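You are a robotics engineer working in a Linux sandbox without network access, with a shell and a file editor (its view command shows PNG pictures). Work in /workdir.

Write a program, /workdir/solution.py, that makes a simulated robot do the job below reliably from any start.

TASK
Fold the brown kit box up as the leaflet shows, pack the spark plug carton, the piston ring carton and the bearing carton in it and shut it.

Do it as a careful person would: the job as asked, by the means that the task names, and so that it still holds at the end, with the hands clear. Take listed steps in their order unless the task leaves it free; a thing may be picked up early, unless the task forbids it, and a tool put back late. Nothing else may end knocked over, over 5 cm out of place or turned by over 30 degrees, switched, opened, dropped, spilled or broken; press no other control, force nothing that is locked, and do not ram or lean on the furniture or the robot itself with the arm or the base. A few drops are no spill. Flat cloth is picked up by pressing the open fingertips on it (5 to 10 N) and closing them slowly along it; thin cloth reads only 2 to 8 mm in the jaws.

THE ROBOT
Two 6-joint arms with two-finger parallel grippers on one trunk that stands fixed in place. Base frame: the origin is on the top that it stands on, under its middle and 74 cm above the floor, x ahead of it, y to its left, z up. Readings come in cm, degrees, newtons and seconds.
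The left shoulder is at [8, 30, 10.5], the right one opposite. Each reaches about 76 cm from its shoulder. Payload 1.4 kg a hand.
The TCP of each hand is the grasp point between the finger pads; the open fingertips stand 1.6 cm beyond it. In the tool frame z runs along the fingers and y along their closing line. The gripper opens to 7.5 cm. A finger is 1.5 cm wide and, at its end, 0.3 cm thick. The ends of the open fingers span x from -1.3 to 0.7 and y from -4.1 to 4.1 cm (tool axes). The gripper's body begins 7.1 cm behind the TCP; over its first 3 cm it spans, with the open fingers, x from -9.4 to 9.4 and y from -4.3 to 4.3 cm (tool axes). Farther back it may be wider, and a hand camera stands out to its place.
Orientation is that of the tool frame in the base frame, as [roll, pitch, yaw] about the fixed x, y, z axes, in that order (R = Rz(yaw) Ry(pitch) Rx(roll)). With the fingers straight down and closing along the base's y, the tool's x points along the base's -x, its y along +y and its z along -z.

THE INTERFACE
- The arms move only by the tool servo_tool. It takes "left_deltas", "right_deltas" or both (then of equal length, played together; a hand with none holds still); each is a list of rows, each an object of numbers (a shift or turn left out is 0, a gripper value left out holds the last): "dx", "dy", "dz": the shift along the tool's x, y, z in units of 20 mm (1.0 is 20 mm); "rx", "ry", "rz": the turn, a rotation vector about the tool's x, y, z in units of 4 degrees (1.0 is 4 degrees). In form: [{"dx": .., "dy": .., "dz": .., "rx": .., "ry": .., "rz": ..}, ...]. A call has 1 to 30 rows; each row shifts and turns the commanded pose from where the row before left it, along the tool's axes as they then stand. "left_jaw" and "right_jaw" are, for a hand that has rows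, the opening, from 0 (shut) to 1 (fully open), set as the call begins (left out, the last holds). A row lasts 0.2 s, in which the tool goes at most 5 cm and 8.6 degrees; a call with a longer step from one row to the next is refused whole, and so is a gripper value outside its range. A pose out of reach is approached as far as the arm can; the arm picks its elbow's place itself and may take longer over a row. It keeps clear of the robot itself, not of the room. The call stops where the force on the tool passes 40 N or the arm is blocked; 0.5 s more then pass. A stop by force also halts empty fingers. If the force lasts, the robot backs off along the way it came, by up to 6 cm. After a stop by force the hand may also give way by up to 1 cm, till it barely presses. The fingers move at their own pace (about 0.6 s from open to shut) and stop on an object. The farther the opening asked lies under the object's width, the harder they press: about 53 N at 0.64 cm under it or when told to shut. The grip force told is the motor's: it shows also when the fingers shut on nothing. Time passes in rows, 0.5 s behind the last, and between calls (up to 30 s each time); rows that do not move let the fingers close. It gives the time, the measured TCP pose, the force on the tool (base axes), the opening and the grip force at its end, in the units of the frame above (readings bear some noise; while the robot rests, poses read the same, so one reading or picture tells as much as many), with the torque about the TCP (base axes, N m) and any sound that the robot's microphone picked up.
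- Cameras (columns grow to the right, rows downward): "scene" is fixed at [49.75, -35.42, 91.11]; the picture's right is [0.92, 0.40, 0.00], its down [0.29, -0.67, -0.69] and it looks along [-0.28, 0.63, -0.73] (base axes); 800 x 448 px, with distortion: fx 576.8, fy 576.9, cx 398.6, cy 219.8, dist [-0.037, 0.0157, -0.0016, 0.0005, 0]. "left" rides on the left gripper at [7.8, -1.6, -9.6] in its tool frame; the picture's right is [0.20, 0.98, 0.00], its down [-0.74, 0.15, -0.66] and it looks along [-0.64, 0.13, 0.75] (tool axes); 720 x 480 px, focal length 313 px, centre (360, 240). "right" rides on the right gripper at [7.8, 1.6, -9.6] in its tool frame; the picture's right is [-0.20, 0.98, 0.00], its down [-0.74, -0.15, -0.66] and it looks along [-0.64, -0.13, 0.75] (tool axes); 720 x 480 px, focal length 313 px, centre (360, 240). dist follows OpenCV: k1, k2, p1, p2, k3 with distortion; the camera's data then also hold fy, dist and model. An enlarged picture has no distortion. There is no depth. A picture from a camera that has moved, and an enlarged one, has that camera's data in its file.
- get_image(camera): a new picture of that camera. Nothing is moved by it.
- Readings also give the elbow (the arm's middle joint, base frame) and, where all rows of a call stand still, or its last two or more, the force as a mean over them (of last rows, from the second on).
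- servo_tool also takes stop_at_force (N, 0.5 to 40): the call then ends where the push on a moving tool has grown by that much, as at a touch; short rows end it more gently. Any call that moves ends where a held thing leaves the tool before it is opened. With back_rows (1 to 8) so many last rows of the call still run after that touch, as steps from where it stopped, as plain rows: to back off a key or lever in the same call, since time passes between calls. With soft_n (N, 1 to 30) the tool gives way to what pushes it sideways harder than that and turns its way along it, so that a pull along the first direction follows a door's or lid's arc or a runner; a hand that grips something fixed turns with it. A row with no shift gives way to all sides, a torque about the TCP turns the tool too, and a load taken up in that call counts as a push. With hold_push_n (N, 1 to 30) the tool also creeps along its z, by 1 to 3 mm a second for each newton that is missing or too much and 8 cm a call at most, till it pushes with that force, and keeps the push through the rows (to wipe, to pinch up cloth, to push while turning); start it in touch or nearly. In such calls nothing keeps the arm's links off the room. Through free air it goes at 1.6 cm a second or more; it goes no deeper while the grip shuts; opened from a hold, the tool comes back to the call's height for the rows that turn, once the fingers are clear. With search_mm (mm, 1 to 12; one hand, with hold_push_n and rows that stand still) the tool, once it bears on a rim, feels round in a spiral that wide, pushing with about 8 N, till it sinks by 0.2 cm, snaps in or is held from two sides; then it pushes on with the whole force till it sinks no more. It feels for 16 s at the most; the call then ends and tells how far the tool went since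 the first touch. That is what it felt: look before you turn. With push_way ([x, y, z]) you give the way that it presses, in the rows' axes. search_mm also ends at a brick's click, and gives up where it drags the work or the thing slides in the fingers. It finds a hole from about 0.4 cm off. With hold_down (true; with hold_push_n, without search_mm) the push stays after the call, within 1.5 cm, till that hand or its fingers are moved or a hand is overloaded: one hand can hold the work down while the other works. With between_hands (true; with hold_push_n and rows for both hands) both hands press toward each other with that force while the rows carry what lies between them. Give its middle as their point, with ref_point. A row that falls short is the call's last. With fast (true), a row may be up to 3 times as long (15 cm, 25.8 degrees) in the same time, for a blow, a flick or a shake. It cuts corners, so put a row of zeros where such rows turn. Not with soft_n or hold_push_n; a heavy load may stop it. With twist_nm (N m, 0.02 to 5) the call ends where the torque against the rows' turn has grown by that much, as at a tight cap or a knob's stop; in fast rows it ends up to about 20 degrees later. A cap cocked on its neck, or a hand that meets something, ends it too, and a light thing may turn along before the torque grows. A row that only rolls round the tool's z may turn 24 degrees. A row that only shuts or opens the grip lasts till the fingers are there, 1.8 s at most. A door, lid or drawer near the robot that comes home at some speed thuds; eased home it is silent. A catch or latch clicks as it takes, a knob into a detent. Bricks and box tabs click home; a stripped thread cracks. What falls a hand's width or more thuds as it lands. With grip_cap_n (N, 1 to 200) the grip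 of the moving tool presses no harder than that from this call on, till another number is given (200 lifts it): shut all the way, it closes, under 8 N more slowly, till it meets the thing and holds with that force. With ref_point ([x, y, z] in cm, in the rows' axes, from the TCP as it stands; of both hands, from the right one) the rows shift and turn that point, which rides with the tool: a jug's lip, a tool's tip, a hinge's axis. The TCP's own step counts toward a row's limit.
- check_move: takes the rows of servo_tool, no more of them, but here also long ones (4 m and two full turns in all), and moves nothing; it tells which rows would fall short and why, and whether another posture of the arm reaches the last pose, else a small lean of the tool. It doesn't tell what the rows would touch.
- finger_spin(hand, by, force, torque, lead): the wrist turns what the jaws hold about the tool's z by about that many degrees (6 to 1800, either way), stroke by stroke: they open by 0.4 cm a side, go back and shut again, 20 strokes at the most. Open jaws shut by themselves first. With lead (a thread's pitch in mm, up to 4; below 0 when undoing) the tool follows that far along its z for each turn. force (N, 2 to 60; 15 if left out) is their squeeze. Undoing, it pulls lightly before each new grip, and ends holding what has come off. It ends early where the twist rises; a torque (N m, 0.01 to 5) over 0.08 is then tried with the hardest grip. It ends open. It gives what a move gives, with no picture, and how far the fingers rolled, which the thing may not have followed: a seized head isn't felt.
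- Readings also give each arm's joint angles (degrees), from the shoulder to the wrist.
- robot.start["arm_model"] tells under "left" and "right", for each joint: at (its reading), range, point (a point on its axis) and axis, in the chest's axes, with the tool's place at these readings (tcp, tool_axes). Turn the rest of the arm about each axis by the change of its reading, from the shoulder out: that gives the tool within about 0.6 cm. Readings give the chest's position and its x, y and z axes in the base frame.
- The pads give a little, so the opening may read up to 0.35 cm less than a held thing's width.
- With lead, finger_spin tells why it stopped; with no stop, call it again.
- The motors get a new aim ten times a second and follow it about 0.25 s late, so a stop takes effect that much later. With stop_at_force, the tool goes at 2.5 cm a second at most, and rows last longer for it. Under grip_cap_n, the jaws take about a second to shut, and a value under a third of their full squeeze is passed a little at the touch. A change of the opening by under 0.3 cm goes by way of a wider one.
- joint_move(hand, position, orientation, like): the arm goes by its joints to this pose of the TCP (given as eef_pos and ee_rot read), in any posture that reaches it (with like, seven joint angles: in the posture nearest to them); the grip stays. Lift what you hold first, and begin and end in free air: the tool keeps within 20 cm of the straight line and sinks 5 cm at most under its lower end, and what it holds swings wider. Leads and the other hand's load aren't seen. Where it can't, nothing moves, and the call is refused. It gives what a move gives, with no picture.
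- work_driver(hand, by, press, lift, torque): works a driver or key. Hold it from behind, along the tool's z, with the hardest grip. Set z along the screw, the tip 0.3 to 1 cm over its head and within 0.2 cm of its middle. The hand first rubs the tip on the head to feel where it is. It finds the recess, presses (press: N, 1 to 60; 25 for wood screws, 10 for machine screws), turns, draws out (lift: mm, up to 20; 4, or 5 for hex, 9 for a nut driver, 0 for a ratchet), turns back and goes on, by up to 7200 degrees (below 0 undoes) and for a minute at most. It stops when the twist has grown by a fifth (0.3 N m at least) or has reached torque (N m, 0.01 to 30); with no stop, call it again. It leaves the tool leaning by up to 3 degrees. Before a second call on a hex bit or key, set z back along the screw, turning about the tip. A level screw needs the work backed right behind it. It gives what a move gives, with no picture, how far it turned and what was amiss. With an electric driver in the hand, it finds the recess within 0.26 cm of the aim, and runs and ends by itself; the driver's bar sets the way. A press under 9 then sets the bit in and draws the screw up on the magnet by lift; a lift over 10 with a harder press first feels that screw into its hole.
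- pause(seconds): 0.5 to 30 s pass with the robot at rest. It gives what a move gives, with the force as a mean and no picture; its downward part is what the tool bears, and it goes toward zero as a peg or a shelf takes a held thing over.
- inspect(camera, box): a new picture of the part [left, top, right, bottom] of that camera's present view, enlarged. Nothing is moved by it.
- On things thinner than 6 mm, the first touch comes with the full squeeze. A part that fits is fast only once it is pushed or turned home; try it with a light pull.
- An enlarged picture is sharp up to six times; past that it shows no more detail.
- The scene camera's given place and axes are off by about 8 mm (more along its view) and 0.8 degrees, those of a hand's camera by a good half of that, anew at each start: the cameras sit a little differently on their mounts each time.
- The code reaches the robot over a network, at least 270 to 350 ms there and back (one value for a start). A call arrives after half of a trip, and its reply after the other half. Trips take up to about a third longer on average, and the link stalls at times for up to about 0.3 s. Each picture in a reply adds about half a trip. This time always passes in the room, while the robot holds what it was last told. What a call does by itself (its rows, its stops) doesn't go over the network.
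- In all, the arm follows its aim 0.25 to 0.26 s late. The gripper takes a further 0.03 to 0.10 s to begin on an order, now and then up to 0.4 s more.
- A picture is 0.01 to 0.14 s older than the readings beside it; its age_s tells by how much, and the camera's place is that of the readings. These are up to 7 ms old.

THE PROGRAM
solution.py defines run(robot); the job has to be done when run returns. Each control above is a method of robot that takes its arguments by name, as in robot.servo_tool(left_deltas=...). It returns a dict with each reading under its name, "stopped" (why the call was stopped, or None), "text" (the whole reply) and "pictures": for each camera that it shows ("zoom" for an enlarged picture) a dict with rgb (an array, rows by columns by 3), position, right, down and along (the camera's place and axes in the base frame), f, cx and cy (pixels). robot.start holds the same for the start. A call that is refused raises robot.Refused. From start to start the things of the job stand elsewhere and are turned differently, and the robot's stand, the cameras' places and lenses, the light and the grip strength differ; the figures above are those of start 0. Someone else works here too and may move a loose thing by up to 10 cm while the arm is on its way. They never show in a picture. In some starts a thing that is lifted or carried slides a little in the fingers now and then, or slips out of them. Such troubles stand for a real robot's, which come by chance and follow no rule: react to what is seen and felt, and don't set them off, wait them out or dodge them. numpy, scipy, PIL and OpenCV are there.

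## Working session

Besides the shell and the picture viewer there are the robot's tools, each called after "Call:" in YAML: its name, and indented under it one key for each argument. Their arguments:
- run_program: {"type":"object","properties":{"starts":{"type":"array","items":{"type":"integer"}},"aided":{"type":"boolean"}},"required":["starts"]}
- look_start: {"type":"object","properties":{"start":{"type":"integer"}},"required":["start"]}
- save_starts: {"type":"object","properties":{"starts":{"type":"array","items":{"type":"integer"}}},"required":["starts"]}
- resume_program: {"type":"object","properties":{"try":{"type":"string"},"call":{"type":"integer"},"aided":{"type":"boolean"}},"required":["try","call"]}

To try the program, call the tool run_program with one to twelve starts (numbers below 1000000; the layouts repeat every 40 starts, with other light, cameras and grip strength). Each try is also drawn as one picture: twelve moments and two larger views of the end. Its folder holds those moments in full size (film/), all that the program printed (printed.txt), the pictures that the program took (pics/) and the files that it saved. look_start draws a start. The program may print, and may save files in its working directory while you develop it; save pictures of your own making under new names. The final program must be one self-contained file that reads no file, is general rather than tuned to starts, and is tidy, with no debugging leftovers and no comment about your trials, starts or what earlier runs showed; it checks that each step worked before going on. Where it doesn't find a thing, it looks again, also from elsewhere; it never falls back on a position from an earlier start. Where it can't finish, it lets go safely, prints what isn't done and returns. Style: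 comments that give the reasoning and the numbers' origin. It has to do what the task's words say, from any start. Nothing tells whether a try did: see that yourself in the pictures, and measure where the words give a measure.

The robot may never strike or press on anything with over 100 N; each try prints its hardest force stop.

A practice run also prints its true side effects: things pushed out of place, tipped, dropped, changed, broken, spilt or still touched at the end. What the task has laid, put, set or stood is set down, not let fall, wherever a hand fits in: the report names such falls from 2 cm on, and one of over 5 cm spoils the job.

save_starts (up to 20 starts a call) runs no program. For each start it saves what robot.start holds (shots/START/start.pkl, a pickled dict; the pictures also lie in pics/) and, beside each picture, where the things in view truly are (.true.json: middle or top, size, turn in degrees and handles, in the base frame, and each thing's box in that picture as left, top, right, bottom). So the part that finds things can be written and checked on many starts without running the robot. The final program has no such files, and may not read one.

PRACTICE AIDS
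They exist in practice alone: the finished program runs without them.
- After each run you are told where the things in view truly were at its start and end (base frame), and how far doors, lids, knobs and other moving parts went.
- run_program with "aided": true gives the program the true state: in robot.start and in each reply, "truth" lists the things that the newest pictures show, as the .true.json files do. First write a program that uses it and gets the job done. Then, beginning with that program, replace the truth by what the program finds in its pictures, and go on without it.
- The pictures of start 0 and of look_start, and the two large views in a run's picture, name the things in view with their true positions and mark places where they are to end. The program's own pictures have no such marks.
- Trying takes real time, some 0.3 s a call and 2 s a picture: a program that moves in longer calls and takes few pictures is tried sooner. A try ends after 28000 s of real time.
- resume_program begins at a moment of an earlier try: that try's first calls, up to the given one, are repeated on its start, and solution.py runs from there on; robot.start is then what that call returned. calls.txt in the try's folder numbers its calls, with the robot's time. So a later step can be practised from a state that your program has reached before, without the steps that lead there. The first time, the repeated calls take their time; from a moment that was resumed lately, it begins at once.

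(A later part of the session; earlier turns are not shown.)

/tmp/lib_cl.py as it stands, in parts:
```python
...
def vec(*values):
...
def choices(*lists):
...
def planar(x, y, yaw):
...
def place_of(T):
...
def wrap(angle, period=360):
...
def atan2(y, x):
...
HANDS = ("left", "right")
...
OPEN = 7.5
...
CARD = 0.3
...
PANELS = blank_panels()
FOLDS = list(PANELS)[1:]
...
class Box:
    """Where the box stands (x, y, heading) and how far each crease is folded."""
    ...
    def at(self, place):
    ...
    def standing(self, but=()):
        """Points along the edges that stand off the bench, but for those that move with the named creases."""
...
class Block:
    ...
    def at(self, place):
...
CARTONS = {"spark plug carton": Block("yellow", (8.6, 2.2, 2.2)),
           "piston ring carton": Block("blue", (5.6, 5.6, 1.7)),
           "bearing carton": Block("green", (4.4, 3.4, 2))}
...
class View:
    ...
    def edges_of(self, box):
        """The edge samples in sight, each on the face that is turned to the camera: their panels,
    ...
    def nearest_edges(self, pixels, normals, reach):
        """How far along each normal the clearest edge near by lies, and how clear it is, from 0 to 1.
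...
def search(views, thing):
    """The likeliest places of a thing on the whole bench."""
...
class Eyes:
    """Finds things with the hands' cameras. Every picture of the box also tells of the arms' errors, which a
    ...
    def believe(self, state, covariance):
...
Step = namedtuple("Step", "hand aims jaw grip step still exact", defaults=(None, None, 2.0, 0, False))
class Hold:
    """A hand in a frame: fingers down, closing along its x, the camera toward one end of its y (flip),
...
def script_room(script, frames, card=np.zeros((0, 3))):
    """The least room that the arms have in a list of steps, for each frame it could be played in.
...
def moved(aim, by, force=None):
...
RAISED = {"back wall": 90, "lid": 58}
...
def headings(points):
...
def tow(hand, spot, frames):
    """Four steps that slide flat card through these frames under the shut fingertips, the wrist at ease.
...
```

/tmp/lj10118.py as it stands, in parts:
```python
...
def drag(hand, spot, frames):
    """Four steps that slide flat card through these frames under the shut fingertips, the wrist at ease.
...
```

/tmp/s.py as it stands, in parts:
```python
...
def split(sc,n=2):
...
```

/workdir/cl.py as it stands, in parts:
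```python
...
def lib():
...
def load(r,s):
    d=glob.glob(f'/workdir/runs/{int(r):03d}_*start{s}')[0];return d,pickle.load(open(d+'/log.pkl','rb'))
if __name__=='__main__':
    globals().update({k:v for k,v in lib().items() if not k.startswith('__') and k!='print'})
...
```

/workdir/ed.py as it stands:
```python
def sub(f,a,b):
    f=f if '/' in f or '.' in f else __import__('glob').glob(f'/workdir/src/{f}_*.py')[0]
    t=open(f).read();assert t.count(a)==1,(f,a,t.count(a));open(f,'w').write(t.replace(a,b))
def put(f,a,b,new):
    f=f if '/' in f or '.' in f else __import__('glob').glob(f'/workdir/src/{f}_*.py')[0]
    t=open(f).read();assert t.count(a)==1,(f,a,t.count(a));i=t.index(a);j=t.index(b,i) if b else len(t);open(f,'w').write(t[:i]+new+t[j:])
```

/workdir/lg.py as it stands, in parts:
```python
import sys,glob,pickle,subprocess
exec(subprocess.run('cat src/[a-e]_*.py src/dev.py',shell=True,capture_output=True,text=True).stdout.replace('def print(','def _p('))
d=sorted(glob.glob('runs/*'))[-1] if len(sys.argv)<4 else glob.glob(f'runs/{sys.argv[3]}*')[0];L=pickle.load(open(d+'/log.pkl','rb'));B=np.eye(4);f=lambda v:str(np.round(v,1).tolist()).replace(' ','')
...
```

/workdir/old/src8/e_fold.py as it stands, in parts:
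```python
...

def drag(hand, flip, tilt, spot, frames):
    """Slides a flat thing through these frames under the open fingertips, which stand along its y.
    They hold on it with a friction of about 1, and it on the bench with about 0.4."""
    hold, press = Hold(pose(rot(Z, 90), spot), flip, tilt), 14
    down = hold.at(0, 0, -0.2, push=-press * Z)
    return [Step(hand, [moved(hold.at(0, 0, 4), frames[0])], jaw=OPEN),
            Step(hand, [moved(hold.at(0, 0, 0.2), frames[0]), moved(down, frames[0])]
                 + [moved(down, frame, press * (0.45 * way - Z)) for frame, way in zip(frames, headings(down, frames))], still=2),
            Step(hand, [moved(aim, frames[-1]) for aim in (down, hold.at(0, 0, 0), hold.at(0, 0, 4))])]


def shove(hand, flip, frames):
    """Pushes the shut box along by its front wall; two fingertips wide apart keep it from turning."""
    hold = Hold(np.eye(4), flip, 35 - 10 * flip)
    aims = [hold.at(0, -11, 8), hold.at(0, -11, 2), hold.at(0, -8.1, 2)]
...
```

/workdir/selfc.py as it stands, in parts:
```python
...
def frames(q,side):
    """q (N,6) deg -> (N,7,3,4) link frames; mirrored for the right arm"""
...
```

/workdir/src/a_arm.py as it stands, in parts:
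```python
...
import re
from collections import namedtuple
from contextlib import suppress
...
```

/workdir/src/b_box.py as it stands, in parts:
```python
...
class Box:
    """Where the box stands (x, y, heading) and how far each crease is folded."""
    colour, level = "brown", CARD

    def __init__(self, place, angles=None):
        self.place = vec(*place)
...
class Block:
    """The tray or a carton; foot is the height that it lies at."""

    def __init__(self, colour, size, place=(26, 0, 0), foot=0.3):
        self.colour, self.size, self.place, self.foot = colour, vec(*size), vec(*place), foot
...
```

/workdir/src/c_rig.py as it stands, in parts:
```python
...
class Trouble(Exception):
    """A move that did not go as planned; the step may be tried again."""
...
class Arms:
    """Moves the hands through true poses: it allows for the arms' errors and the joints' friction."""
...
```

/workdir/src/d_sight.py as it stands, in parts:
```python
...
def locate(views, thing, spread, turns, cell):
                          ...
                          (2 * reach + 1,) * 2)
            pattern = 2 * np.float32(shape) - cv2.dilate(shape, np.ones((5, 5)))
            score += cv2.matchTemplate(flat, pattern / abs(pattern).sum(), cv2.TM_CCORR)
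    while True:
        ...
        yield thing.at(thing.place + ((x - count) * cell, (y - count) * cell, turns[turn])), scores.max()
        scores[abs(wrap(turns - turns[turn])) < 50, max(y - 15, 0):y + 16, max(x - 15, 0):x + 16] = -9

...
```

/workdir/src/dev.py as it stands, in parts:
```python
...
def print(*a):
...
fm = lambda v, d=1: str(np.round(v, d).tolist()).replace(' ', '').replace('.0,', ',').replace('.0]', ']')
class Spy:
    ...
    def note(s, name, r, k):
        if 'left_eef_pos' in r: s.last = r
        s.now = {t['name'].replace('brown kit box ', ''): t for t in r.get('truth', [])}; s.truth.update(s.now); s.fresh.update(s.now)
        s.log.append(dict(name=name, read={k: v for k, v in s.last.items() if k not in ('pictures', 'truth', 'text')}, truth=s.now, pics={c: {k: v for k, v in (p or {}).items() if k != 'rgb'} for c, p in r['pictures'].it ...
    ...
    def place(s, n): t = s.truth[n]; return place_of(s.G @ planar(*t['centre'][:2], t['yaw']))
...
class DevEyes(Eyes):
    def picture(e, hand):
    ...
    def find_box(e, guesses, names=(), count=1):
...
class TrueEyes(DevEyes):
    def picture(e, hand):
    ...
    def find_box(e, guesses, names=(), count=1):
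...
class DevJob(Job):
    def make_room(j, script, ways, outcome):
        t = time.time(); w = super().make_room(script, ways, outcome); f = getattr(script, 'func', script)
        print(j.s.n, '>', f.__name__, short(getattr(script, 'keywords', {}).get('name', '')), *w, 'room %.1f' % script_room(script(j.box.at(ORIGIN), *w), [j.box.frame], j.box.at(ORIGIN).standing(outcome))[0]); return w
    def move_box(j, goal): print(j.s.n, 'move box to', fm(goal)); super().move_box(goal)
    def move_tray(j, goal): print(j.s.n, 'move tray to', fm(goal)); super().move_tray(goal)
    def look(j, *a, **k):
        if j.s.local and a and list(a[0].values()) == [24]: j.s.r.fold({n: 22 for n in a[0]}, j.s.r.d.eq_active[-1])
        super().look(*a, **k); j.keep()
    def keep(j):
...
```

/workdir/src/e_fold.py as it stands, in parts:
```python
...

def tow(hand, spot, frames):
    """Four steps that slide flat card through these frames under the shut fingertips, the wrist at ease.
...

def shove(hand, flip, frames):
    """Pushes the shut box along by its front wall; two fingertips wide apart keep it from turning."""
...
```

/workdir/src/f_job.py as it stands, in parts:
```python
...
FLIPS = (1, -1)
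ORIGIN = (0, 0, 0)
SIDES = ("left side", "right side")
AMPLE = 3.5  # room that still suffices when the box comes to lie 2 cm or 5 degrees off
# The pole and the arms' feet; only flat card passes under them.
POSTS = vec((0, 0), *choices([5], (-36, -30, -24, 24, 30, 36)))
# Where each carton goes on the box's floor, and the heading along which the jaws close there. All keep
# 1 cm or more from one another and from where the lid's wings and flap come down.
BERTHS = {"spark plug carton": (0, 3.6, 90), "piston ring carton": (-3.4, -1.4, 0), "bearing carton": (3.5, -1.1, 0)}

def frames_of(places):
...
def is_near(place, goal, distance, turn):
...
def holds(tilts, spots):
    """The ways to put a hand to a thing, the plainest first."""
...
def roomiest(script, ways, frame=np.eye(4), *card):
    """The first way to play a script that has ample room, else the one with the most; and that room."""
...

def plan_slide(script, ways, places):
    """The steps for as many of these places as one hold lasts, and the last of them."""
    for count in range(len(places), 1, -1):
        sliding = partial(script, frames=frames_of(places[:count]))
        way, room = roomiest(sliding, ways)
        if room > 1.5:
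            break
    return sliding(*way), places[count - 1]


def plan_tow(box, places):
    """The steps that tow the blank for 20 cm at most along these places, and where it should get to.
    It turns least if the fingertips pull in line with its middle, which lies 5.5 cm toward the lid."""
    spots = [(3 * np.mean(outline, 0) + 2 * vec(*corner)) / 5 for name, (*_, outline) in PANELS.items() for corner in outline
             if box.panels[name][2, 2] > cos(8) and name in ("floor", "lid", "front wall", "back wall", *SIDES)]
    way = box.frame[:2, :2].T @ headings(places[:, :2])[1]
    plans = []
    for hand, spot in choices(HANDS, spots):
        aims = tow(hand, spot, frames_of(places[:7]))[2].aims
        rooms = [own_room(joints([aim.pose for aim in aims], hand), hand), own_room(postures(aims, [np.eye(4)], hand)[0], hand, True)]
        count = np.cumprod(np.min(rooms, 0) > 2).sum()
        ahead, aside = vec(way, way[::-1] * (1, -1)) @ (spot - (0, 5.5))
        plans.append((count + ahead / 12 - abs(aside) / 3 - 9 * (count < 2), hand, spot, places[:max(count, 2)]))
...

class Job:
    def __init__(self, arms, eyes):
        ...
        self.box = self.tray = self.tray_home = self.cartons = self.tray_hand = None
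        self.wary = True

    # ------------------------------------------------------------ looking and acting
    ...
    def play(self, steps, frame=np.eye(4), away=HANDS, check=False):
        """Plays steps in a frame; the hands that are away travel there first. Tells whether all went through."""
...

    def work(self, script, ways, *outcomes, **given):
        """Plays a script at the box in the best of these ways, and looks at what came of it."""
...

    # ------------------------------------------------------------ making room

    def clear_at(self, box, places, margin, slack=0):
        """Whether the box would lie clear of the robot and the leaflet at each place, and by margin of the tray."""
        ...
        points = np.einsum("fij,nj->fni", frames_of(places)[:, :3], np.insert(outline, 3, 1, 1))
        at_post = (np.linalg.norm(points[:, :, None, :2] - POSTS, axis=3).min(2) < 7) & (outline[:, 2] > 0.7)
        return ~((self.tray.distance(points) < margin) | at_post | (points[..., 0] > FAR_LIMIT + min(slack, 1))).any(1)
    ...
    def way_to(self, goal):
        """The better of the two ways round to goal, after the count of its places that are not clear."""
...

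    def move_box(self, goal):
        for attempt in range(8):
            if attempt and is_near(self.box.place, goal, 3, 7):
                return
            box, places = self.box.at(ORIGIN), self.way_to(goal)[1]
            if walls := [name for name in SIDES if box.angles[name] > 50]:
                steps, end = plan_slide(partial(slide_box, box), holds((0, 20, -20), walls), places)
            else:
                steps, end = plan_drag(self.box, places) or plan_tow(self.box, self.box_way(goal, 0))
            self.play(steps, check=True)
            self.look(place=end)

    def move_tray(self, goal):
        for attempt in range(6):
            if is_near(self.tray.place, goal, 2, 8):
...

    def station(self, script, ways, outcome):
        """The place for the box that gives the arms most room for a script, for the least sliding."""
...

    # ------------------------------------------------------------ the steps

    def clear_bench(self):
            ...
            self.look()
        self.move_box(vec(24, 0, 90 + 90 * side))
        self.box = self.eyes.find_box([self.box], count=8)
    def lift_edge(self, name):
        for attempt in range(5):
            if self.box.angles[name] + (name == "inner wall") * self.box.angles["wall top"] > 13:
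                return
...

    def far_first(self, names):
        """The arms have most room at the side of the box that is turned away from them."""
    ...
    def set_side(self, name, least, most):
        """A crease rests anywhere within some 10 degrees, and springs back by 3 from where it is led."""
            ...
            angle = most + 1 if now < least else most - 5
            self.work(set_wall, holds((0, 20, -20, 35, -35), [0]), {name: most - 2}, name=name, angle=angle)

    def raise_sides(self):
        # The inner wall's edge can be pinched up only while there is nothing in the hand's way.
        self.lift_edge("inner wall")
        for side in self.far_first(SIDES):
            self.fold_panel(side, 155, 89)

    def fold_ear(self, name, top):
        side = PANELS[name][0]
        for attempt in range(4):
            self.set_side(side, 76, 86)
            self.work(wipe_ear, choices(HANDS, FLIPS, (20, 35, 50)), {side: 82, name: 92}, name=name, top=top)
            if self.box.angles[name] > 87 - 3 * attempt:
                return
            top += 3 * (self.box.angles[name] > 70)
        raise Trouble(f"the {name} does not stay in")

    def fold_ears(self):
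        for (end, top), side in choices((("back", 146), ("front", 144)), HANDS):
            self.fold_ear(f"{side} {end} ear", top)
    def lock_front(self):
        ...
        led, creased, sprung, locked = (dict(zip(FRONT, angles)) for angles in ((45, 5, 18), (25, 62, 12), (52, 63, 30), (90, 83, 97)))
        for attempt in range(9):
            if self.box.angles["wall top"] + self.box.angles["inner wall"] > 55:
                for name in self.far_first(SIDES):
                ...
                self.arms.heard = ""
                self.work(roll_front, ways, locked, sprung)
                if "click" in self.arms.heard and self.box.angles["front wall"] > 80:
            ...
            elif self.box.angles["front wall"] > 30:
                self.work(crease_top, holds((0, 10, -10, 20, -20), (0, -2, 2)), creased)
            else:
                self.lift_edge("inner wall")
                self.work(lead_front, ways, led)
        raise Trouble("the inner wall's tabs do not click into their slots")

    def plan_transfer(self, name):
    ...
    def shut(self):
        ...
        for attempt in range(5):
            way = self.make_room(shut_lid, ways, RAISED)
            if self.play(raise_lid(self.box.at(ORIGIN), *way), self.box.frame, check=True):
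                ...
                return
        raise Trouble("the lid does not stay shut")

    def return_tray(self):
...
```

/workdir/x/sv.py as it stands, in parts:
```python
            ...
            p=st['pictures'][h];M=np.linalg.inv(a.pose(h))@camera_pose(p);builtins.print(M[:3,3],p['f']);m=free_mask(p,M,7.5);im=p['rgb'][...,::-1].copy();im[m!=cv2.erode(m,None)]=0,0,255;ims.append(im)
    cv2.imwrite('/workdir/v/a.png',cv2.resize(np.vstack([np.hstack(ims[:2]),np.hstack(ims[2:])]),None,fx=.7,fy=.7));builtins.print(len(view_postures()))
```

```bash
cd /workdir && python3 - <<'E'
from ed import *
put('e','def tow(','def shove','''def drag(hand, flip, tilt, spot, frames):
    """Slides the flat blank through these frames under the open fingertips. They hold on it with a friction of
    about 1, and it on the bench with about 0.5. They stand abreast, so that the pull lifts neither."""
    press, ways = 18, headings(frames[:, :3] @ vec(*spot, 0, 1))
    x, y, _ = np.einsum("fij,fi->j", frames[:, :3, :3], ways)
    hold = Hold(planar(*spot, atan2(y, x) + 90), flip, tilt)
    over, touch, down = (hold.at(0, 0, z, push=-force * Z) for z, force in ((4, 0), (CARD, 0), (CARD, press)))
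    return [Step(hand, [moved(over, frames[0])], jaw=OPEN),
            Step(hand, [moved(aim, frames[0]) for aim in (touch, down)]),
            Step(hand, [moved(down, frame, press * (0.65 * way - Z)) for frame, way in zip(frames, ways)], step=2.5, still=2),
            Step(hand, [moved(aim, frames[-1]) for aim in (touch, over)])]


''')
put('f','def plan_slide(','class Job:','''def plan_slide(script, ways, places):
    """The steps for as many of these places as one hold lasts, and the last of them."""
    for count in np.unique(np.geomspace(2, len(places), 8).round().astype(int))[::-1]:
        sliding = partial(script, frames=frames_of(places[:count]))
        way, room = roomiest(sliding, ways)
        if room > 1.5:
            break
    return sliding(*way), places[count - 1]


def drag_ways(box, places):
    """A pressed panel resists being turned, the less the farther it slides meanwhile. So the best spots
    for the fingertips are those with the longest way; they must also be clear of edges that stand up."""
    spots = vec(*choices((-8.5, 8.5), (-7, 0, 7)), *choices((-7, 7), [20]), *choices([0], (-12, 0, 10, 17, 24)))
    spots = spots[np.linalg.norm(spots[:, None] - box.standing()[:, :2], axis=2).min(1, initial=99) > 9.5]
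    tracks = frames_of(places)[:, :2] @ np.insert(spots, [2, 2], (0, 1), 1).T
    lengths = np.linalg.norm(np.diff(tracks[:8], axis=0), axis=1).sum(0)
    order = [index for index in np.argsort(-lengths) if lengths[index] > 0.4 * lengths.max()]
    return [way for spot in spots[order] for way in holds((0, 15, -15), [spot])]


''')
sub('f','BERTHS = {','Task = namedtuple("Task", "script ways outcome")\nBERTHS = {') if 0 else None
sub('f','''SIDES = ("left side", "right side")
''','''SIDES = ("left side", "right side")
# A script, the ways to put the hands to the box for it, and the angles that it should leave.
Task = namedtuple("Task", "script ways outcome")
''')
sub('f','''        self.wary = True
''','''        self.wary, self.failures = True, Counter()
''')
sub('a','import namedtuple','import Counter, namedtuple')
put('f','    def work(self','    # ------------------------------------------------------------ making room','''    def work(self, task, *other_outcomes):
        """Does a task in the best of its ways that has failed least, and looks at what came of it."""
        ways = sorted(task.ways, key=lambda way: self.failures[way, *task.outcome])
        way = self.make_room(task._replace(ways=ways))
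        self.play(task.script(self.box.at(ORIGIN), *way), self.box.frame, check=True)
        self.look(task.outcome, *other_outcomes)
        self.failures[way, *task.outcome] += any(self.box.angles[name] < angle - 15 for name, angle in task.outcome.items())

''')
put('f','    def move_box(self','    def move_tray','''    def move_box(self, goal):
        """Slides the box by a side that stands, or else under the fingertips, for as long as it comes nearer."""
        for attempt in range(8):
            before, box, places = self.box.place, self.box.at(ORIGIN), self.way_to(goal)[1]
            if walls := [name for name in SIDES if box.angles[name] > 50]:
                steps, end = plan_slide(partial(slide_box, box), holds((0, 20, -20), walls), places)
            else:
                steps, end = plan_slide(drag, drag_ways(box, places), places)
            played = self.play(steps, check=True)
            self.look(place=end)
            if is_near(self.box.place, goal, 3, 7) or played and is_near(self.box.place, before, 0.7, 2):
                return

''')
put('f','    def station(self','    # ------------------------------------------------------------ the steps','''    def rooms_at(self, box, task, places):
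        """The room that the best way to do a task has, with the box at each of these places."""
        rooms = np.zeros(len(places))
        for way in task.ways:
            short = rooms < AMPLE
            room = script_room(task.script(box, *way), frames_of(places[short]), box.standing(task.outcome))
            rooms[short] = np.maximum(rooms[short], room)
        return rooms

    def station(self, tasks, around):
        """The place for the box that gives the arms most room for one task after another, and lies nearest."""
        boxes = list(itertools.accumulate((task.outcome for task in tasks), Box.folded, initial=self.box.at(ORIGIN)))
        places = vec(*choices(range(16, 35, 2), range(-24, 25, 2), range(-180, 180, 8)))
        costs = np.hypot(*(places - around).T[:2]) / 40 + abs(wrap(places[:, 2] - around[2])) / 120
        best = (-np.inf, self.box.place)
        for near in np.array_split(np.argsort(costs), 20):
            if best[0] > AMPLE - costs[near[0]]:
                break
            near = near[np.all([self.clear_at(box, places[near], 4.5) for box in boxes], 0)]
            worth = AMPLE - costs[near]
            for box, task in zip(boxes, tasks):
                near, worth = near[worth > best[0]], worth[worth > best[0]]
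                worth = np.minimum(worth, self.rooms_at(box, task, places[near]) - costs[near])
            for index in np.argsort(-worth)[:4]:
                best = max(best, (worth[index] - self.way_to(places[near[index]])[0] / 2, places[near[index]]), key=first)
        return best[1]

    def make_room(self, task):
        """The best way to do a task, after moving the box to where the arms have room for it."""
        for attempt in range(6):
            box = self.box.at(ORIGIN)
            way, room = roomiest(partial(task.script, box), task.ways, self.box.frame, box.standing(task.outcome))
            if room > 1.5 / (1 + attempt) and self.clear_at(box, [self.box.place], 3.5 / (1 + attempt), attempt)[0]:
                return way
            self.move_box(self.station([task], self.box.place))
        raise Trouble("there is no room for the arms")

''')
put('f','        self.move_box(vec(24, 0, 90','    def far_first','''        first_side = self.far_first(SIDES)[0]
        self.move_box(self.station([pinching(first_side), creasing(first_side, 112, 62)], vec(22, 0, self.box.place[2])))
        self.box = self.eyes.find_box([self.box], count=8)

    def lift_edge(self, name):
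        for attempt in attempts(6, f"the {name} does not come off the bench"):
            if self.box.angles[name] + (name == "inner wall") * self.box.angles["wall top"] > 13:
                return
            self.work(pinching(name))

    def fold_panel(self, name, top, rest):
        """One hold cannot turn from under a flat panel to far beyond upright, so a first fold goes to 112 degrees only."""
        for attempt in attempts(6, f"the {name} does not stay up"):
            self.lift_edge(name)
            if self.box.angles[name] < 45:
                self.work(creasing(name, 112, 62))
            if self.box.angles[name] >= 45 and top > 112:
                self.work(creasing(name, top, rest))
            if self.box.angles[name] > rest - 5 - 2 * attempt:
                return

''')
sub('f','class Job:','''def attempts(count, complaint):
    yield from range(count)
    raise Trouble(complaint)


def pinching(name):
    return Task(partial(pinch_up, name=name), holds((0, -10, 10), (0,) if "wing" in name else (0, -3, 3)), {name: 24})


def creasing(name, top, rest):
    """A side that is folded far over bends its ears back against the bench."""
    ears = {ear: -18 for ear in FOLDS if PANELS[ear][0] == name and top > 135}
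    ways = holds((0, -12, 12, -20, 20), (0,) if "wing" in name else (0, -3, 3))
    return Task(partial(crease_over, name=name, top=top), ways, {name: rest, **ears})


class Job:''')
sub('f','self.work(set_wall, holds((0, 20, -20, 35, -35), [0]), {name: most - 2}, name=name, angle=angle)','self.work(Task(partial(set_wall, name=name, angle=angle), holds((0, 20, -20, 35, -35), [0]), {name: most - 2}))')
put('f','        # The inner wall\'s edge can','    def fold_ears','''        for side in self.far_first(SIDES):
            self.fold_panel(side, 155, 89)
            # The inner wall's edge can be pinched up only while there is little in the hand's way.
            self.lift_edge("inner wall")

    def fold_ear(self, name, top):
        side, ways = PANELS[name][0], choices(HANDS, FLIPS, (20, 35, 50))
        for attempt in attempts(5, f"the {name} does not stay in"):
            self.set_side(side, 76, 86)
            self.work(Task(partial(wipe_ear, name=name, top=top), ways, {side: 82, name: 92}))
            if self.box.angles[name] > 87 - 3 * attempt:
                return
            top += 3 * (self.box.angles[name] > 70)

''')
sub('f','for attempt in range(9):\n            if self.box.angles["wall top"]','for attempt in attempts(9, "the inner wall\'s tabs do not click into their slots"):\n            if self.box.angles["wall top"]')
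sub('f','''        raise Trouble("the inner wall's tabs do not click into their slots")\n''','')
sub('f','self.work(roll_front, ways, locked, sprung)','self.work(Task(roll_front, ways, locked), sprung)')
sub('f','self.work(crease_top, holds((0, 10, -10, 20, -20), (0, -2, 2)), creased)','self.work(Task(crease_top, holds((0, 10, -10, 20, -20), (0, -2, 2)), creased))')
sub('f','self.work(lead_front, ways, led)','self.work(Task(lead_front, ways, led))')
sub('f','self.make_room(shut_lid, ways, RAISED)','self.make_room(Task(shut_lid, ways, RAISED))')
sub('f','for attempt in range(5):\n            way = self.make_room','for attempt in attempts(5, "the lid does not stay shut"):\n            way = self.make_room')
sub('f','        raise Trouble("the lid does not stay shut")\n','')
sub('f','''.min(2) < 7) &''','''.min(2) < 7 - min(slack, 2)) &''')
put('src/dev.py','    def make_room(j','    def move_box','''    def make_room(j, task):
        w = super().make_room(task); script = task.script; f = getattr(script, 'func', script)
        print(j.s.n, '>', f.__name__, short(getattr(script, 'keywords', {}).get('name', '')), *w, 'room %.1f' % script_room(script(j.box.at(ORIGIN), *w), [j.box.frame], j.box.at(ORIGIN).standing(task.outcome))[0]); return w
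''')
E
cat > rp.py <<'E'
from cl import *
globals().update({k:v for k,v in lib().items() if not k.startswith('__') and k!='print'})
class Replay:
    def __init__(s,r,st):
        s.d,L=load(r,st);s.L=L;s.c0=L['call'];fs=sorted(f for f in glob.glob(s.d+'/pics/*.png') if 'scene' not in f and '/000_' not in f)
        fs.sort(key=lambda f:int(f.split('/')[-1].split('_')[0]))
        s.ns=[n+s.c0 for n,e in enumerate(L['log']) if n and e['pics'] and 'scene' not in e['pics']];s.file=dict(zip(s.ns,fs[-len(s.ns):]))
        s.start=dict(L['log'][0]['read'],pictures={h:dict(rgb=np.zeros((480,720,3)),f=313,cx=360,cy=240,position=(0,0,0),right=X,down=Y,along=Z) for h in HANDS})
        s.a=Arms(s);s.e=Eyes(s.a);s.e.first_pictures={h:[0]*7 for h in HANDS}
        for h in HANDS: vars(s.e.lenses[h]).update(L['lenses'][h])
    def get_image(s,camera): return dict(pictures={camera:dict(s.E['pics'][camera],rgb=cv2.imread(s.file[s.n])[...,::-1])})
    def view(s,n):
        s.n=n;s.E=s.L['log'][n-s.c0];h=list(s.E['pics'])[0];s.a.reply=s.E['read'];s.truth=s.E['truth']
        s.k=k=min((k for k in s.L['looks'] if k['hand']==h),key=lambda k:abs(k['n']-n)+(99 if k['n']<22 and n<14 else 0));s.e.believe(k['state'].copy(),k['cov'].copy());s.e.greys[h]=k['grey']
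        return s.e.picture(h)
    def true(s,name):
        for e in s.L['log'][s.n-s.c0::-1]+s.L['log']:
            if name in e['truth']: t=e['truth'][name];return t['now'] if name in FOLDS else place_of(s.k['G']@planar(*t['centre'][:2],t['yaw']))
    def box(s): return Box(s.true('brown kit box'),{n:s.true(n) for n in FOLDS})
def draw(v,b,tag=''):
    im=np.ascontiguousarray(v.rgb[...,::-1].astype('u1'))
    if b:
        *_,px,n=v.edges_of(b)
        if len(px):
            off,c=v.nearest_edges(px,n,3)
            for p,k in zip(px,c*(abs(off)<2.1)): cv2.circle(im,p.round().astype(int).tolist(),2,(0,200,0) if k>.5 else (0,0,255),-1)
    cv2.putText(im,tag,(5,470),0,1,(0,255,255),2);return im
def show(ims,cols=3,sc=.6):
    ims=ims+[ims[0]*0]*(-len(ims)%cols);cv2.imwrite('/workdir/v/a.png',cv2.resize(np.vstack([np.hstack(ims[i:i+cols]) for i in range(0,len(ims),cols)]),None,fx=sc,fy=sc,interpolation=cv2.INTER_AREA))
if __name__=='__main__':
    ims=[]
    for a in sys.argv[1:]:
        r,st,*ns=a.split(':');R=Replay(r,st)
        for n in ns: n=min(m for m in R.ns if m>=int(n));ims.append(draw(R.view(n),None,f'{st}:{n}'))
    show(ims,min(3,len(ims)))
E
cat > t3.py <<'E'
from rp import *
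for st in (0,7,15,24,2,35):
    R=Replay(50,st);V=[R.view(n) for n in R.ns[:6]]
    for name,c in CARTONS.items():
        t=R.true(name);print(st,c.colour,[round(np.hypot(*(f.place-t)[:2])) for f in search(V,c)[:4]],end='; ')
    print()
E
python3 t3.py; ./mk 'fix=1,last=1'; python3 lj.py [7,35] last=0; ./ol :7 :35
```

```text
0 yellow [53, 53, 54, 54]; 0 blue [2, 2, 2, 2]; 0 green [42, 42, 41, 41]; 
7 yellow [24, 24, 22, 22]; 7 blue [1, 1, 1, 1]; 7 green [1, 1, 1, 1]; 
15 yellow [29, 29, 30, 30]; 15 blue [0, 0, 0, 0]; 15 green [1, 1, 2, 2]; 
24 yellow [26, 26, 27, 27]; 24 blue [1, 1, 1, 1]; 24 green [30, 30, 31, 31]; 
2 yellow [0, 0, 3, 3]; 2 blue [1, 1, 1, 1]; 2 green [0, 0, 0, 0]; 
35 yellow [0, 0, 3, 3]; 35 blue [0, 0, 0, 0]; 35 green [0, 0, 0, 0]; 
7 41s move box:1 DONE END clock 114 
35 46s move box:1 DONE END clock 106 
[:7] == 0 find the things and make call 0 clock 0; 13 MT [29.5,-31,90]; 22 black [28.9,-31.3,89]  z -0.0 0; 24 [15.9,6.9,-94]; 24 MB [16,6,-132]; 32 [14.9,-0.1,-116]; 39 [15.6,8.4,-121]; 46 [13.1,1.4,-127]; 54 [16.3,5.5,-131]; 57 [16.3,5.5,-131]
[:35] == 0 find the things and make call 0 clock 0; 13 MT [29.5,-31,90]; 22 black [29.1,-31,89]  z -0.0 0; 24 [16.2,47.4,176]; 24 MB [16,8,156]; 32 [18.2,10.5,141]; 39 [11.2,9.5,148]; 46 [17,7.1,161]; 49 [17,7.1,161]
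```

```bash
cd /workdir && python3 - <<'E'
from ed import *
sub('d','''            pattern = 2 * np.float32(shape) - cv2.dilate(shape, np.ones((5, 5)))
''','''            rim = cv2.dilate(shape, np.ones((5, 5))) - shape
            pattern = np.float32(shape - rim * min(1, 0.8 * shape.sum() / rim.sum()))
''')
sub('d','scores[abs(wrap(turns - turns[turn])) < 50,','scores[abs(wrap(turns - turns[turn], thing.period)) < 50,')
sub('b','colour, level = "brown", CARD','colour, level, period = "brown", CARD, 360')
sub('b','''foot is the height that it lies at."""
''','''foot is the height that it lies at."""
    period = 90  # the turn after which it looks much the same
''')
sub('e','press * (0.65 * way - Z)','press * (0.5 * way - Z)')
sub('src/dev.py','''        super().look(*a, **k); j.keep()''','''        if 'place' in k: print(j.s.n, 'to', fm(k['place'], 0))
        super().look(*a, **k); j.keep()''')
E
python3 t3.py; ./mk 'fix=1,last=2'
```

```text
0 yellow [0, 40, 79, 90]; 0 blue [2, 33, 87, 74]; 0 green [1, 29, 81, 68]; 
7 yellow [0, 11, 44, 21]; 7 blue [1, 17, 14, 17]; 7 green [1, 8, 9, 24]; 
15 yellow [1, 22, 21, 54]; 15 blue [0, 16, 18, 72]; 15 green [1, 10, 19, 63]; 
24 yellow [1, 43, 36, 14]; 24 blue [1, 13, 19, 77]; 24 green [1, 10, 28, 54]; 
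2 yellow [0, 59, 14, 46]; 2 blue [1, 67, 18, 55]; 2 green [0, 73, 23, 65]; 
35 yellow [0, 22, 12, 58]; 35 blue [0, 50, 20, 24]; 35 green [0, 25, 27, 59]; 
```

Call:
run_program:
  starts: [0,7,35,24]
  aided: true

```text
start 0: the program ran to its end; ended at 222 s after 78 calls; force stops 0; side effects: none; picture: runs/051_start0/film.png
truly, at the start (base frame, cm): brown kit box middle [22.0, 22.9, 0.2], turned 112.0 degrees; spark plug carton middle [17.4, 61.5, 1.5], turned 41.0 degrees; brown kit box inside top [21.9, 22.8, 0.3], turned 112.0 degrees; piston ring carton middle [22.5, 55.7, 1.3], turned 41.0 degrees; bearing carton middle [28.1, 49.3, 1.4], turned 41.0 degrees; brown kit box inner wall middle [36.4, 28.7, 0.2], turned to -0.0 degrees (shut 90.0, open 0.0); brown kit box wall top middle [33.7, 27.6, 0.2], turned to -0.0 degrees (shut 90.0, open 0.0); brown kit box front wall middle [30.9, 26.4, 0.2], turned to -0.0 degrees (shut 90.0, open 0.0); brown kit box left front ear middle [35.2, 15.5, 0.2], turned to -0.0 degrees (shut 90.0, open 0.0); brown kit box right front ear middle [26.4, 37.4, 0.2], turned to -0.0 degrees (shut 90.0, open 0.0); brown kit box left side middle [26.4, 11.9, 0.2], turned to -0.0 degrees (shut 90.0, open 0.0); brown kit box right side middle [17.6, 33.8, 0.2], turned to -0.0 degrees (shut 90.0, open 0.0); brown kit box back wall middle [13.1, 19.3, 0.2], turned to -0.0 degrees (shut 90.0, open 0.0); brown kit box left back ear middle [17.6, 8.4, 0.2], turned to 0.0 degrees (shut 90.0, open 0.0); spares tray middle [22.8, 55.4, 0.5], turned 41.0 degrees; brown kit box right back ear middle [8.8, 30.3, 0.2], turned to 0.0 degrees (shut 90.0, open 0.0)
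truly, at the end (base frame, cm): brown kit box middle [22.0, 22.9, 0.2], turned 112.0 degrees; spark plug carton middle [17.4, 61.5, 1.5], turned 41.0 degrees; brown kit box inside top [21.9, 22.8, 0.3], turned 112.0 degrees; piston ring carton middle [22.5, 55.7, 1.3], turned 41.0 degrees; bearing carton middle [28.1, 49.3, 1.4], turned 41.0 degrees; brown kit box inner wall middle [36.4, 28.7, 0.2], turned to -0.0 degrees (shut 90.0, open 0.0); brown kit box wall top middle [33.7, 27.6, 0.2], turned to -0.0 degrees (shut 90.0, open 0.0); brown kit box right front ear middle [26.4, 37.4, 0.2], turned to -0.0 degrees (shut 90.0, open 0.0); brown kit box front wall middle [30.9, 26.4, 0.2], turned to -0.0 degrees (shut 90.0, open 0.0); brown kit box right side middle [17.6, 33.8, 0.2], turned to -0.0 degrees (shut 90.0, open 0.0); brown kit box left front ear middle [35.2, 15.5, 0.2], turned to -0.0 degrees (shut 90.0, open 0.0); spares tray middle [22.8, 55.4, 0.5], turned 41.0 degrees; brown kit box left side middle [26.4, 11.9, 0.2], turned to -0.0 degrees (shut 90.0, open 0.0); brown kit box right back ear middle [8.8, 30.3, 0.2], turned to 0.0 degrees (shut 90.0, open 0.0); brown kit box back wall middle [13.1, 19.3, 0.2], turned to -0.0 degrees (shut 90.0, open 0.0); brown kit box left back ear middle [17.6, 8.4, 0.2], turned to 0.0 degrees (shut 90.0, open 0.0)
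truly, parts that move: brown kit box inner wall turns from 90 (shut) to 0 (open) degrees: -0 at the start, -0 to -0 on the way, -0 at the end; brown kit box wall top turns from 90 (shut) to 0 (open) degrees: -0 at the start, -0 to -0 on the way, -0 at the end; brown kit box front wall turns from 90 (shut) to 0 (open) degrees: -0 at the start, -0 to -0 on the way, -0 at the end; brown kit box left front ear turns from 90 (shut) to 0 (open) degrees: -0 at the start, -0 to -0 on the way, -0 at the end; brown kit box right front ear turns from 90 (shut) to 0 (open) degrees: -0 at the start, -0 to -0 on the way, -0 at the end; brown kit box left side turns from 90 (shut) to 0 (open) degrees: -0 at the start, -0 to -0 on the way, -0 at the end; brown kit box right side turns from 90 (shut) to 0 (open) degrees: -0 at the start, -0 to -0 on the way, -0 at the end; brown kit box back wall turns from 90 (shut) to 0 (open) degrees: -0 at the start, -0 to -0 on the way, -0 at the end

start 7: the program did not end by itself; ended at 0 s after 0 calls; force stops 0; side effects: none; picture: runs/051_start7/film.png
truly, at the start (base frame, cm): brown kit box middle [15.9, 6.9, 0.2], turned -94.0 degrees; brown kit box inside top [16.1, 6.9, 0.3], turned -94.0 degrees; piston ring carton middle [23.6, -26.5, 1.3], turned 7.0 degrees; bearing carton middle [24.6, -34.8, 1.4], turned 7.0 degrees; brown kit box left lid wing middle [35.6, 16.2, 0.2], turned to 0.0 degrees (shut 90.0, open 0.0); spares tray middle [23.6, -26.9, 0.5], turned 7.0 degrees; red work t-shirt middle [56.8, 39.7, 4.4], its own corners (two of the hem, then the upper outer ends) [[66.2, 40.5, 0.4], [55.8, 37.8, 0.2], [64.9, 52.6, 1.2], [63.7, 33.8, 0.1]], the middle of its top edge [45.8, 42.9,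 0.4], 12% lying open; brown kit box left back ear middle [26.3, 18.0, 0.2], turned to 0.0 degrees (shut 90.0, open 0.0); blue work shorts middle [56.6, -40.1, 3.4], its own corners (two of the hem, then the upper outer ends) [[61.2, -41.1, 0.1], [60.3, -28.2, 0.1], [49.9, -28.3, 0.5], [47.3, -43.1, 0.2]], the middle of its top edge [54.6, -32.5, 0.1], 18% lying open; brown kit box lid middle [34.5, 5.5, 0.2], turned to -0.0 degrees (shut 90.0, open 0.0); brown kit box lid flap middle [43.1, 4.9, 0.2], turned to 0.0 degrees (shut 90.0, open 0.0); brown kit box left side middle [16.8, 18.7, 0.2], turned to -0.0 degrees (shut 90.0, open 0.0); brown kit box right lid wing middle [34.0, -5.1, 0.2], turned to 0.0 degrees (shut 90.0, open 0.0); brown kit box back wall middle [25.5, 6.2, 0.2], turned to -0.0 degrees (shut 90.0, open 0.0); brown kit box right back ear middle [24.5, -5.6, 0.2], turned to 0.0 degrees (shut 90.0, open 0.0); box folding leaflet middle [58.4, 2.5, 13.3], turned -97.0 degrees
truly, at the end (base frame, cm): brown kit box middle [15.9, 6.9, 0.2], turned -94.0 degrees; brown kit box inside top [16.1, 6.9, 0.3], turned -94.0 degrees; piston ring carton middle [23.6, -26.5, 1.3], turned 7.0 degrees; bearing carton middle [24.6, -34.8, 1.4], turned 7.0 degrees; brown kit box left lid wing middle [35.6, 16.2, 0.2], turned to 0.0 degrees (shut 90.0, open 0.0); spares tray middle [23.6, -26.9, 0.5], turned 7.0 degrees; red work t-shirt middle [56.8, 39.7, 4.4], its own corners (two of the hem, then the upper outer ends) [[66.2, 40.5, 0.4], [55.8, 37.8, 0.2], [64.9, 52.6, 1.2], [63.7, 33.8, 0.1]], the middle of its top edge [45.8, 42.9, 0.4], 12% lying open; brown kit box left back ear middle [26.3, 18.0, 0.2], turned to 0.0 degrees (shut 90.0, open 0.0);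 blue work shorts middle [56.6, -40.1, 3.4], its own corners (two of the hem, then the upper outer ends) [[61.2, -41.1, 0.1], [60.3, -28.2, 0.1], [49.9, -28.3, 0.5], [47.3, -43.1, 0.2]], the middle of its top edge [54.6, -32.5, 0.1], 18% lying open; brown kit box lid middle [34.5, 5.5, 0.2], turned to -0.0 degrees (shut 90.0, open 0.0); brown kit box lid flap middle [43.1, 4.9, 0.2], turned to 0.0 degrees (shut 90.0, open 0.0); brown kit box left side middle [16.8, 18.7, 0.2], turned to -0.0 degrees (shut 90.0, open 0.0); brown kit box right lid wing middle [34.0, -5.1, 0.2], turned to 0.0 degrees (shut 90.0, open 0.0); brown kit box back wall middle [25.5, 6.2, 0.2], turned to -0.0 degrees (shut 90.0, open 0.0); brown kit box right back ear middle [24.5, -5.6, 0.2], turned to 0.0 degrees (shut 90.0, open 0.0); box folding leaflet middle [58.4, 2.5, 13.3], turned -97.0 degrees
truly, parts that move: brown kit box left lid wing turns from 90 (shut) to 0 (open) degrees: 0 at the start, 0 to 0 on the way, 0 at the end; brown kit box left back ear turns from 90 (shut) to 0 (open) degrees: 0 at the start, 0 to 0 on the way, 0 at the end; brown kit box lid turns from 90 (shut) to 0 (open) degrees: -0 at the start, -0 to -0 on the way, -0 at the end; brown kit box lid flap turns from 90 (shut) to 0 (open) degrees: 0 at the start, 0 to 0 on the way, 0 at the end; brown kit box left side turns from 90 (shut) to 0 (open) degrees: -0 at the start, -0 to -0 on the way, -0 at the end; brown kit box right lid wing turns from 90 (shut) to 0 (open) degrees: 0 at the start, 0 to 0 on the way, 0 at the end; brown kit box back wall turns from 90 (shut) to 0 (open) degrees: -0 at the start, -0 to -0 on the way, -0 at the end; brown kit box right back ear turns from 90 (shut) to 0 (open) degrees: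 0 at the start, 0 to 0 on the way, 0 at the end

start 35: the program ran to its end; ended at 213 s after 75 calls; force stops 0; side effects: none; picture: runs/051_start35/film.png
truly, at the start (base frame, cm): brown kit box middle [16.2, 47.4, 0.2], turned 176.0 degrees; spark plug carton middle [24.4, 12.8, 1.5], turned 20.0 degrees; brown kit box inside top [16.1, 47.2, 0.3], turned 176.0 degrees; piston ring carton middle [27.2, 5.5, 1.3], turned 20.0 degrees; bearing carton middle [30.1, -2.4, 1.4], turned 20.0 degrees; brown kit box left lid wing middle [25.4, 27.7, 0.2], turned to 0.0 degrees (shut 90.0, open 0.0); brown kit box left back ear middle [27.2, 37.0, 0.2], turned to 0.0 degrees (shut 90.0, open 0.0); brown kit box left side middle [27.9, 46.4, 0.2], turned to -0.0 degrees (shut 90.0, open 0.0); box folding leaflet middle [59.0, 46.6, 13.3], turned -96.0 degrees; brown kit box lid middle [14.7, 28.8, 0.2], turned to 0.0 degrees (shut 90.0, open 0.0); brown kit box back wall middle [15.4, 37.8, 0.2], turned to -0.0 degrees (shut 90.0, open 0.0); brown kit box lid flap middle [14.1, 20.2, 0.2], turned to 0.0 degrees (shut 90.0, open 0.0); spares tray middle [27.3, 5.1, 0.5], turned 20.0 degrees; brown kit box left front ear middle [28.7, 55.9, 0.2], turned to -0.0 degrees (shut 90.0, open 0.0); blue work shorts middle [56.6, -0.1, 3.4], its own corners (two of the hem, then the upper outer ends) [[61.2, -1.1, 0.1], [60.3, 11.8, 0.1], [49.9, 11.7, 0.5], [47.3, -3.1, 0.2]], the middle of its top edge [54.6, 7.5, 0.1], 18% lying open; brown kit box right lid wing middle [4.1, 29.3, 0.2], turned to 0.0 degrees (shut 90.0, open 0.0)
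truly, at the end (base frame, cm): brown kit box middle [16.2, 47.4, 0.2], turned 176.0 degrees; spark plug carton middle [24.4, 12.8, 1.5], turned 20.0 degrees; brown kit box inside top [16.1, 47.2, 0.3], turned 176.0 degrees; piston ring carton middle [27.2, 5.5, 1.3], turned 20.0 degrees; bearing carton middle [30.1, -2.4, 1.4], turned 20.0 degrees; brown kit box left back ear middle [27.2, 37.0, 0.2], turned to 0.0 degrees (shut 90.0, open 0.0); brown kit box left lid wing middle [25.4, 27.7, 0.2], turned to 0.0 degrees (shut 90.0, open 0.0); brown kit box left side middle [27.9, 46.4, 0.2], turned to -0.0 degrees (shut 90.0, open 0.0); brown kit box back wall middle [15.4, 37.8, 0.2], turned to -0.0 degrees (shut 90.0, open 0.0); brown kit box lid middle [14.7, 28.8, 0.2], turned to 0.0 degrees (shut 90.0, open 0.0); brown kit box left front ear middle [28.7, 55.9, 0.2], turned to -0.0 degrees (shut 90.0, open 0.0); box folding leaflet middle [59.0, 46.6, 13.3], turned -96.0 degrees; brown kit box lid flap middle [14.1, 20.2, 0.2], turned to 0.0 degrees (shut 90.0, open 0.0); brown kit box front wall middle [16.9, 56.9, 0.2], turned to -0.0 degrees (shut 90.0, open 0.0); brown kit box wall top middle [17.1, 59.9, 0.2], turned to -0.0 degrees (shut 90.0, open 0.0); brown kit box right lid wing middle [4.1, 29.3, 0.2], turned to 0.0 degrees (shut 90.0, open 0.0)
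truly, parts that move: brown kit box left lid wing turns from 90 (shut) to 0 (open) degrees: 0 at the start, 0 to 0 on the way, 0 at the end; brown kit box left back ear turns from 90 (shut) to 0 (open) degrees: 0 at the start, 0 to 0 on the way, 0 at the end; brown kit box left side turns from 90 (shut) to 0 (open) degrees: -0 at the start, -0 to -0 on the way, -0 at the end; brown kit box lid turns from 90 (shut) to 0 (open) degrees: 0 at the start, 0 to 0 on the way, 0 at the end; brown kit box back wall turns from 90 (shut) to 0 (open) degrees: -0 at the start, -0 to -0 on the way, -0 at the end; brown kit box lid flap turns from 90 (shut) to 0 (open) degrees: 0 at the start, 0 to 0 on the way, 0 at the end; brown kit box left front ear turns from 90 (shut) to 0 (open) degrees: -0 at the start, -0 to -0 on the way, -0 at the end; brown kit box right lid wing turns from 90 (shut) to 0 (open) degrees: 0 at the start, 0 to 0 on the way, 0 at the end

start 24: the program ran to its end; ended at 205 s after 76 calls; force stops 0; side effects: none; picture: runs/051_start24/film.png
truly, at the start (base frame, cm): brown kit box middle [16.4, 4.1, 0.2], turned -114.0 degrees; spark plug carton middle [19.5, -23.1, 1.5], turned 80.0 degrees; brown kit box inside top [16.5, 4.1, 0.3], turned -114.0 degrees; piston ring carton middle [27.2, -24.5, 1.3], turned 80.0 degrees; bearing carton middle [35.5, -25.9, 1.4], turned 80.0 degrees; spares tray middle [27.6, -24.5, 0.5], turned 80.0 degrees; blue work shorts middle [56.6, -30.1, 3.4], its own corners (two of the hem, then the upper outer ends) [[61.2, -31.1, 0.1], [60.3, -18.2, 0.1], [49.9, -18.3, 0.5], [47.3, -33.1, 0.2]], the middle of its top edge [54.6, -22.5, 0.1], 18% lying open; brown kit box right lid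 wing middle [29.4, -13.3, 0.2], turned to 0.0 degrees (shut 90.0, open 0.0); brown kit box left back ear middle [29.8, 11.1, 0.2], turned to 0.0 degrees (shut 90.0, open 0.0); box folding leaflet middle [58.2, 11.7, 13.3], turned -97.0 degrees; brown kit box left lid wing middle [38.0, 6.3, 0.2], turned to 0.0 degrees (shut 90.0, open 0.0); brown kit box lid flap middle [41.3, -6.8, 0.2], turned to 0.0 degrees (shut 90.0, open 0.0); brown kit box left side middle [21.1, 14.9, 0.2], turned to -0.0 degrees (shut 90.0, open 0.0); red work t-shirt middle [56.8, 49.7, 4.4], its own corners (two of the hem, then the upper outer ends) [[66.2, 50.5, 0.4], [55.8, 47.8, 0.2], [64.9, 62.6, 1.2], [63.7, 43.8, 0.1]], the middle of its top edge [45.8, 52.9, 0.4], 12% lying open; brown kit box lid middle [33.4, -3.4, 0.2], turned to -0.0 degrees (shut 90.0, open 0.0); brown kit box right back ear middle [20.3, -10.5, 0.2], turned to 0.0 degrees (shut 90.0, open 0.0)
truly, at the end (base frame, cm): brown kit box middle [16.4, 4.1, 0.2], turned -114.0 degrees; spark plug carton middle [19.5, -23.1, 1.5], turned 80.0 degrees; brown kit box inside top [16.5, 4.1, 0.3], turned -114.0 degrees; piston ring carton middle [27.2, -24.5, 1.3], turned 80.0 degrees; bearing carton middle [35.5, -25.9, 1.4], turned 80.0 degrees; spares tray middle [27.6, -24.5, 0.5], turned 80.0 degrees; blue work shorts middle [56.6, -30.1, 3.4], its own corners (two of the hem, then the upper outer ends) [[61.2, -31.1, 0.1], [60.3, -18.2, 0.1], [49.9, -18.3, 0.5], [47.3, -33.1, 0.2]], the middle of its top edge [54.6, -22.5, 0.1], 18% lying open; brown kit box right lid wing middle [29.4, -13.3, 0.2], turned to 0.0 degrees (shut 90.0, open 0.0); brown kit box left side middle [21.1, 14.9, 0.2], turned to -0.0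 degrees (shut 90.0, open 0.0); brown kit box left back ear middle [29.8, 11.1, 0.2], turned to 0.0 degrees (shut 90.0, open 0.0); red work t-shirt middle [56.8, 49.7, 4.4], its own corners (two of the hem, then the upper outer ends) [[66.2, 50.5, 0.4], [55.8, 47.8, 0.2], [64.9, 62.6, 1.2], [63.7, 43.8, 0.1]], the middle of its top edge [45.8, 52.9, 0.4], 12% lying open; brown kit box left front ear middle [12.4, 18.7, 0.2], turned to -0.0 degrees (shut 90.0, open 0.0); brown kit box right back ear middle [20.3, -10.5, 0.2], turned to 0.0 degrees (shut 90.0, open 0.0); brown kit box lid flap middle [41.3, -6.8, 0.2], turned to 0.0 degrees (shut 90.0, open 0.0); brown kit box left lid wing middle [38.0, 6.3, 0.2], turned to 0.0 degrees (shut 90.0, open 0.0); box folding leaflet middle [58.2, 11.7, 13.3], turned -97.0 degrees
truly, parts that move: brown kit box right lid wing turns from 90 (shut) to 0 (open) degrees: 0 at the start, 0 to 0 on the way, 0 at the end; brown kit box left back ear turns from 90 (shut) to 0 (open) degrees: 0 at the start, 0 to 0 on the way, 0 at the end; brown kit box left lid wing turns from 90 (shut) to 0 (open) degrees: 0 at the start, 0 to 0 on the way, 0 at the end; brown kit box lid flap turns from 90 (shut) to 0 (open) degrees: 0 at the start, 0 to 0 on the way, 0 at the end; brown kit box left side turns from 90 (shut) to 0 (open) degrees: -0 at the start, -0 to -0 on the way, -0 at the end; brown kit box lid turns from 90 (shut) to 0 (open) degrees: -0 at the start, -0 to -0 on the way, -0 at the end; brown kit box right back ear turns from 90 (shut) to 0 (open) degrees: 0 at the start, 0 to 0 on the way, 0 at the end; brown kit box left front ear turns from 90 (shut) to 0 (open) degrees: -0 at the start, -0 to -0 on the way, -0 at the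 end
```

```bash
cd /workdir; ./ol 51:0 51:35 51:24; ls runs/051_start7; cat runs/051_start7/printed.txt | tail
```

```text
[51:0] == 0 find the things and make call 0 clock 0; 12 search [3.6,22.4,-90]; 33 search [3.6,40,-140]; LOST the box is not to be seen l- r- l- r- l- r- l- r- l- r- l- r-; 48 l- r- l- r- l- r- l- r- l- r- l- r- [3.6,22.4,-90] d[-18.4,-0.5,158] WRONG; 50 yellow NONE; 52 yellow NONE; 67 yellow NONE; 70 yellow NONE; 72 yellow NONE; 75 yellow NONE; TROUBLE the yellow carton is not to be seen
[51:35] == 0 find the things and make call 0 clock 0; 12 search [8.3,47.1,90]; 32 search [9.5,48.3,90]; LOST the box is not to be seen l- r- l- r- l- r- l- r- l- r- l- r-; 47 l- r- l- r- l- r- l- r- l- r- l- r- [8.3,47.1,90] d[-7.9,-0.3,-86] WRONG; 49 yellow NONE; 52 yellow NONE; 66 yellow NONE; 68 yellow NONE; 70 yellow NONE; 72 yellow NONE; TROUBLE the yellow carton is not to be seen
[51:24] == 0 find the things and make call 0 clock 0; 12 search [15.4,-5.9,120]; 32 search [16.4,-3.6,120]; LOST the box is not to be seen l- r- l- r- l- r- l- r- l- r- l- r-; 49 l- r- l- r- l- r- l- r- l- r- l- r- [15.4,-5.9,120] d[-1,-10,-126] WRONG; 51 yellow NONE; 53 yellow NONE; 67 yellow NONE; 69 yellow NONE; 71 yellow NONE; 73 yellow NONE; TROUBLE the yellow carton is not to be seen
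film
film.png
pics
printed.txt
solution.py
```

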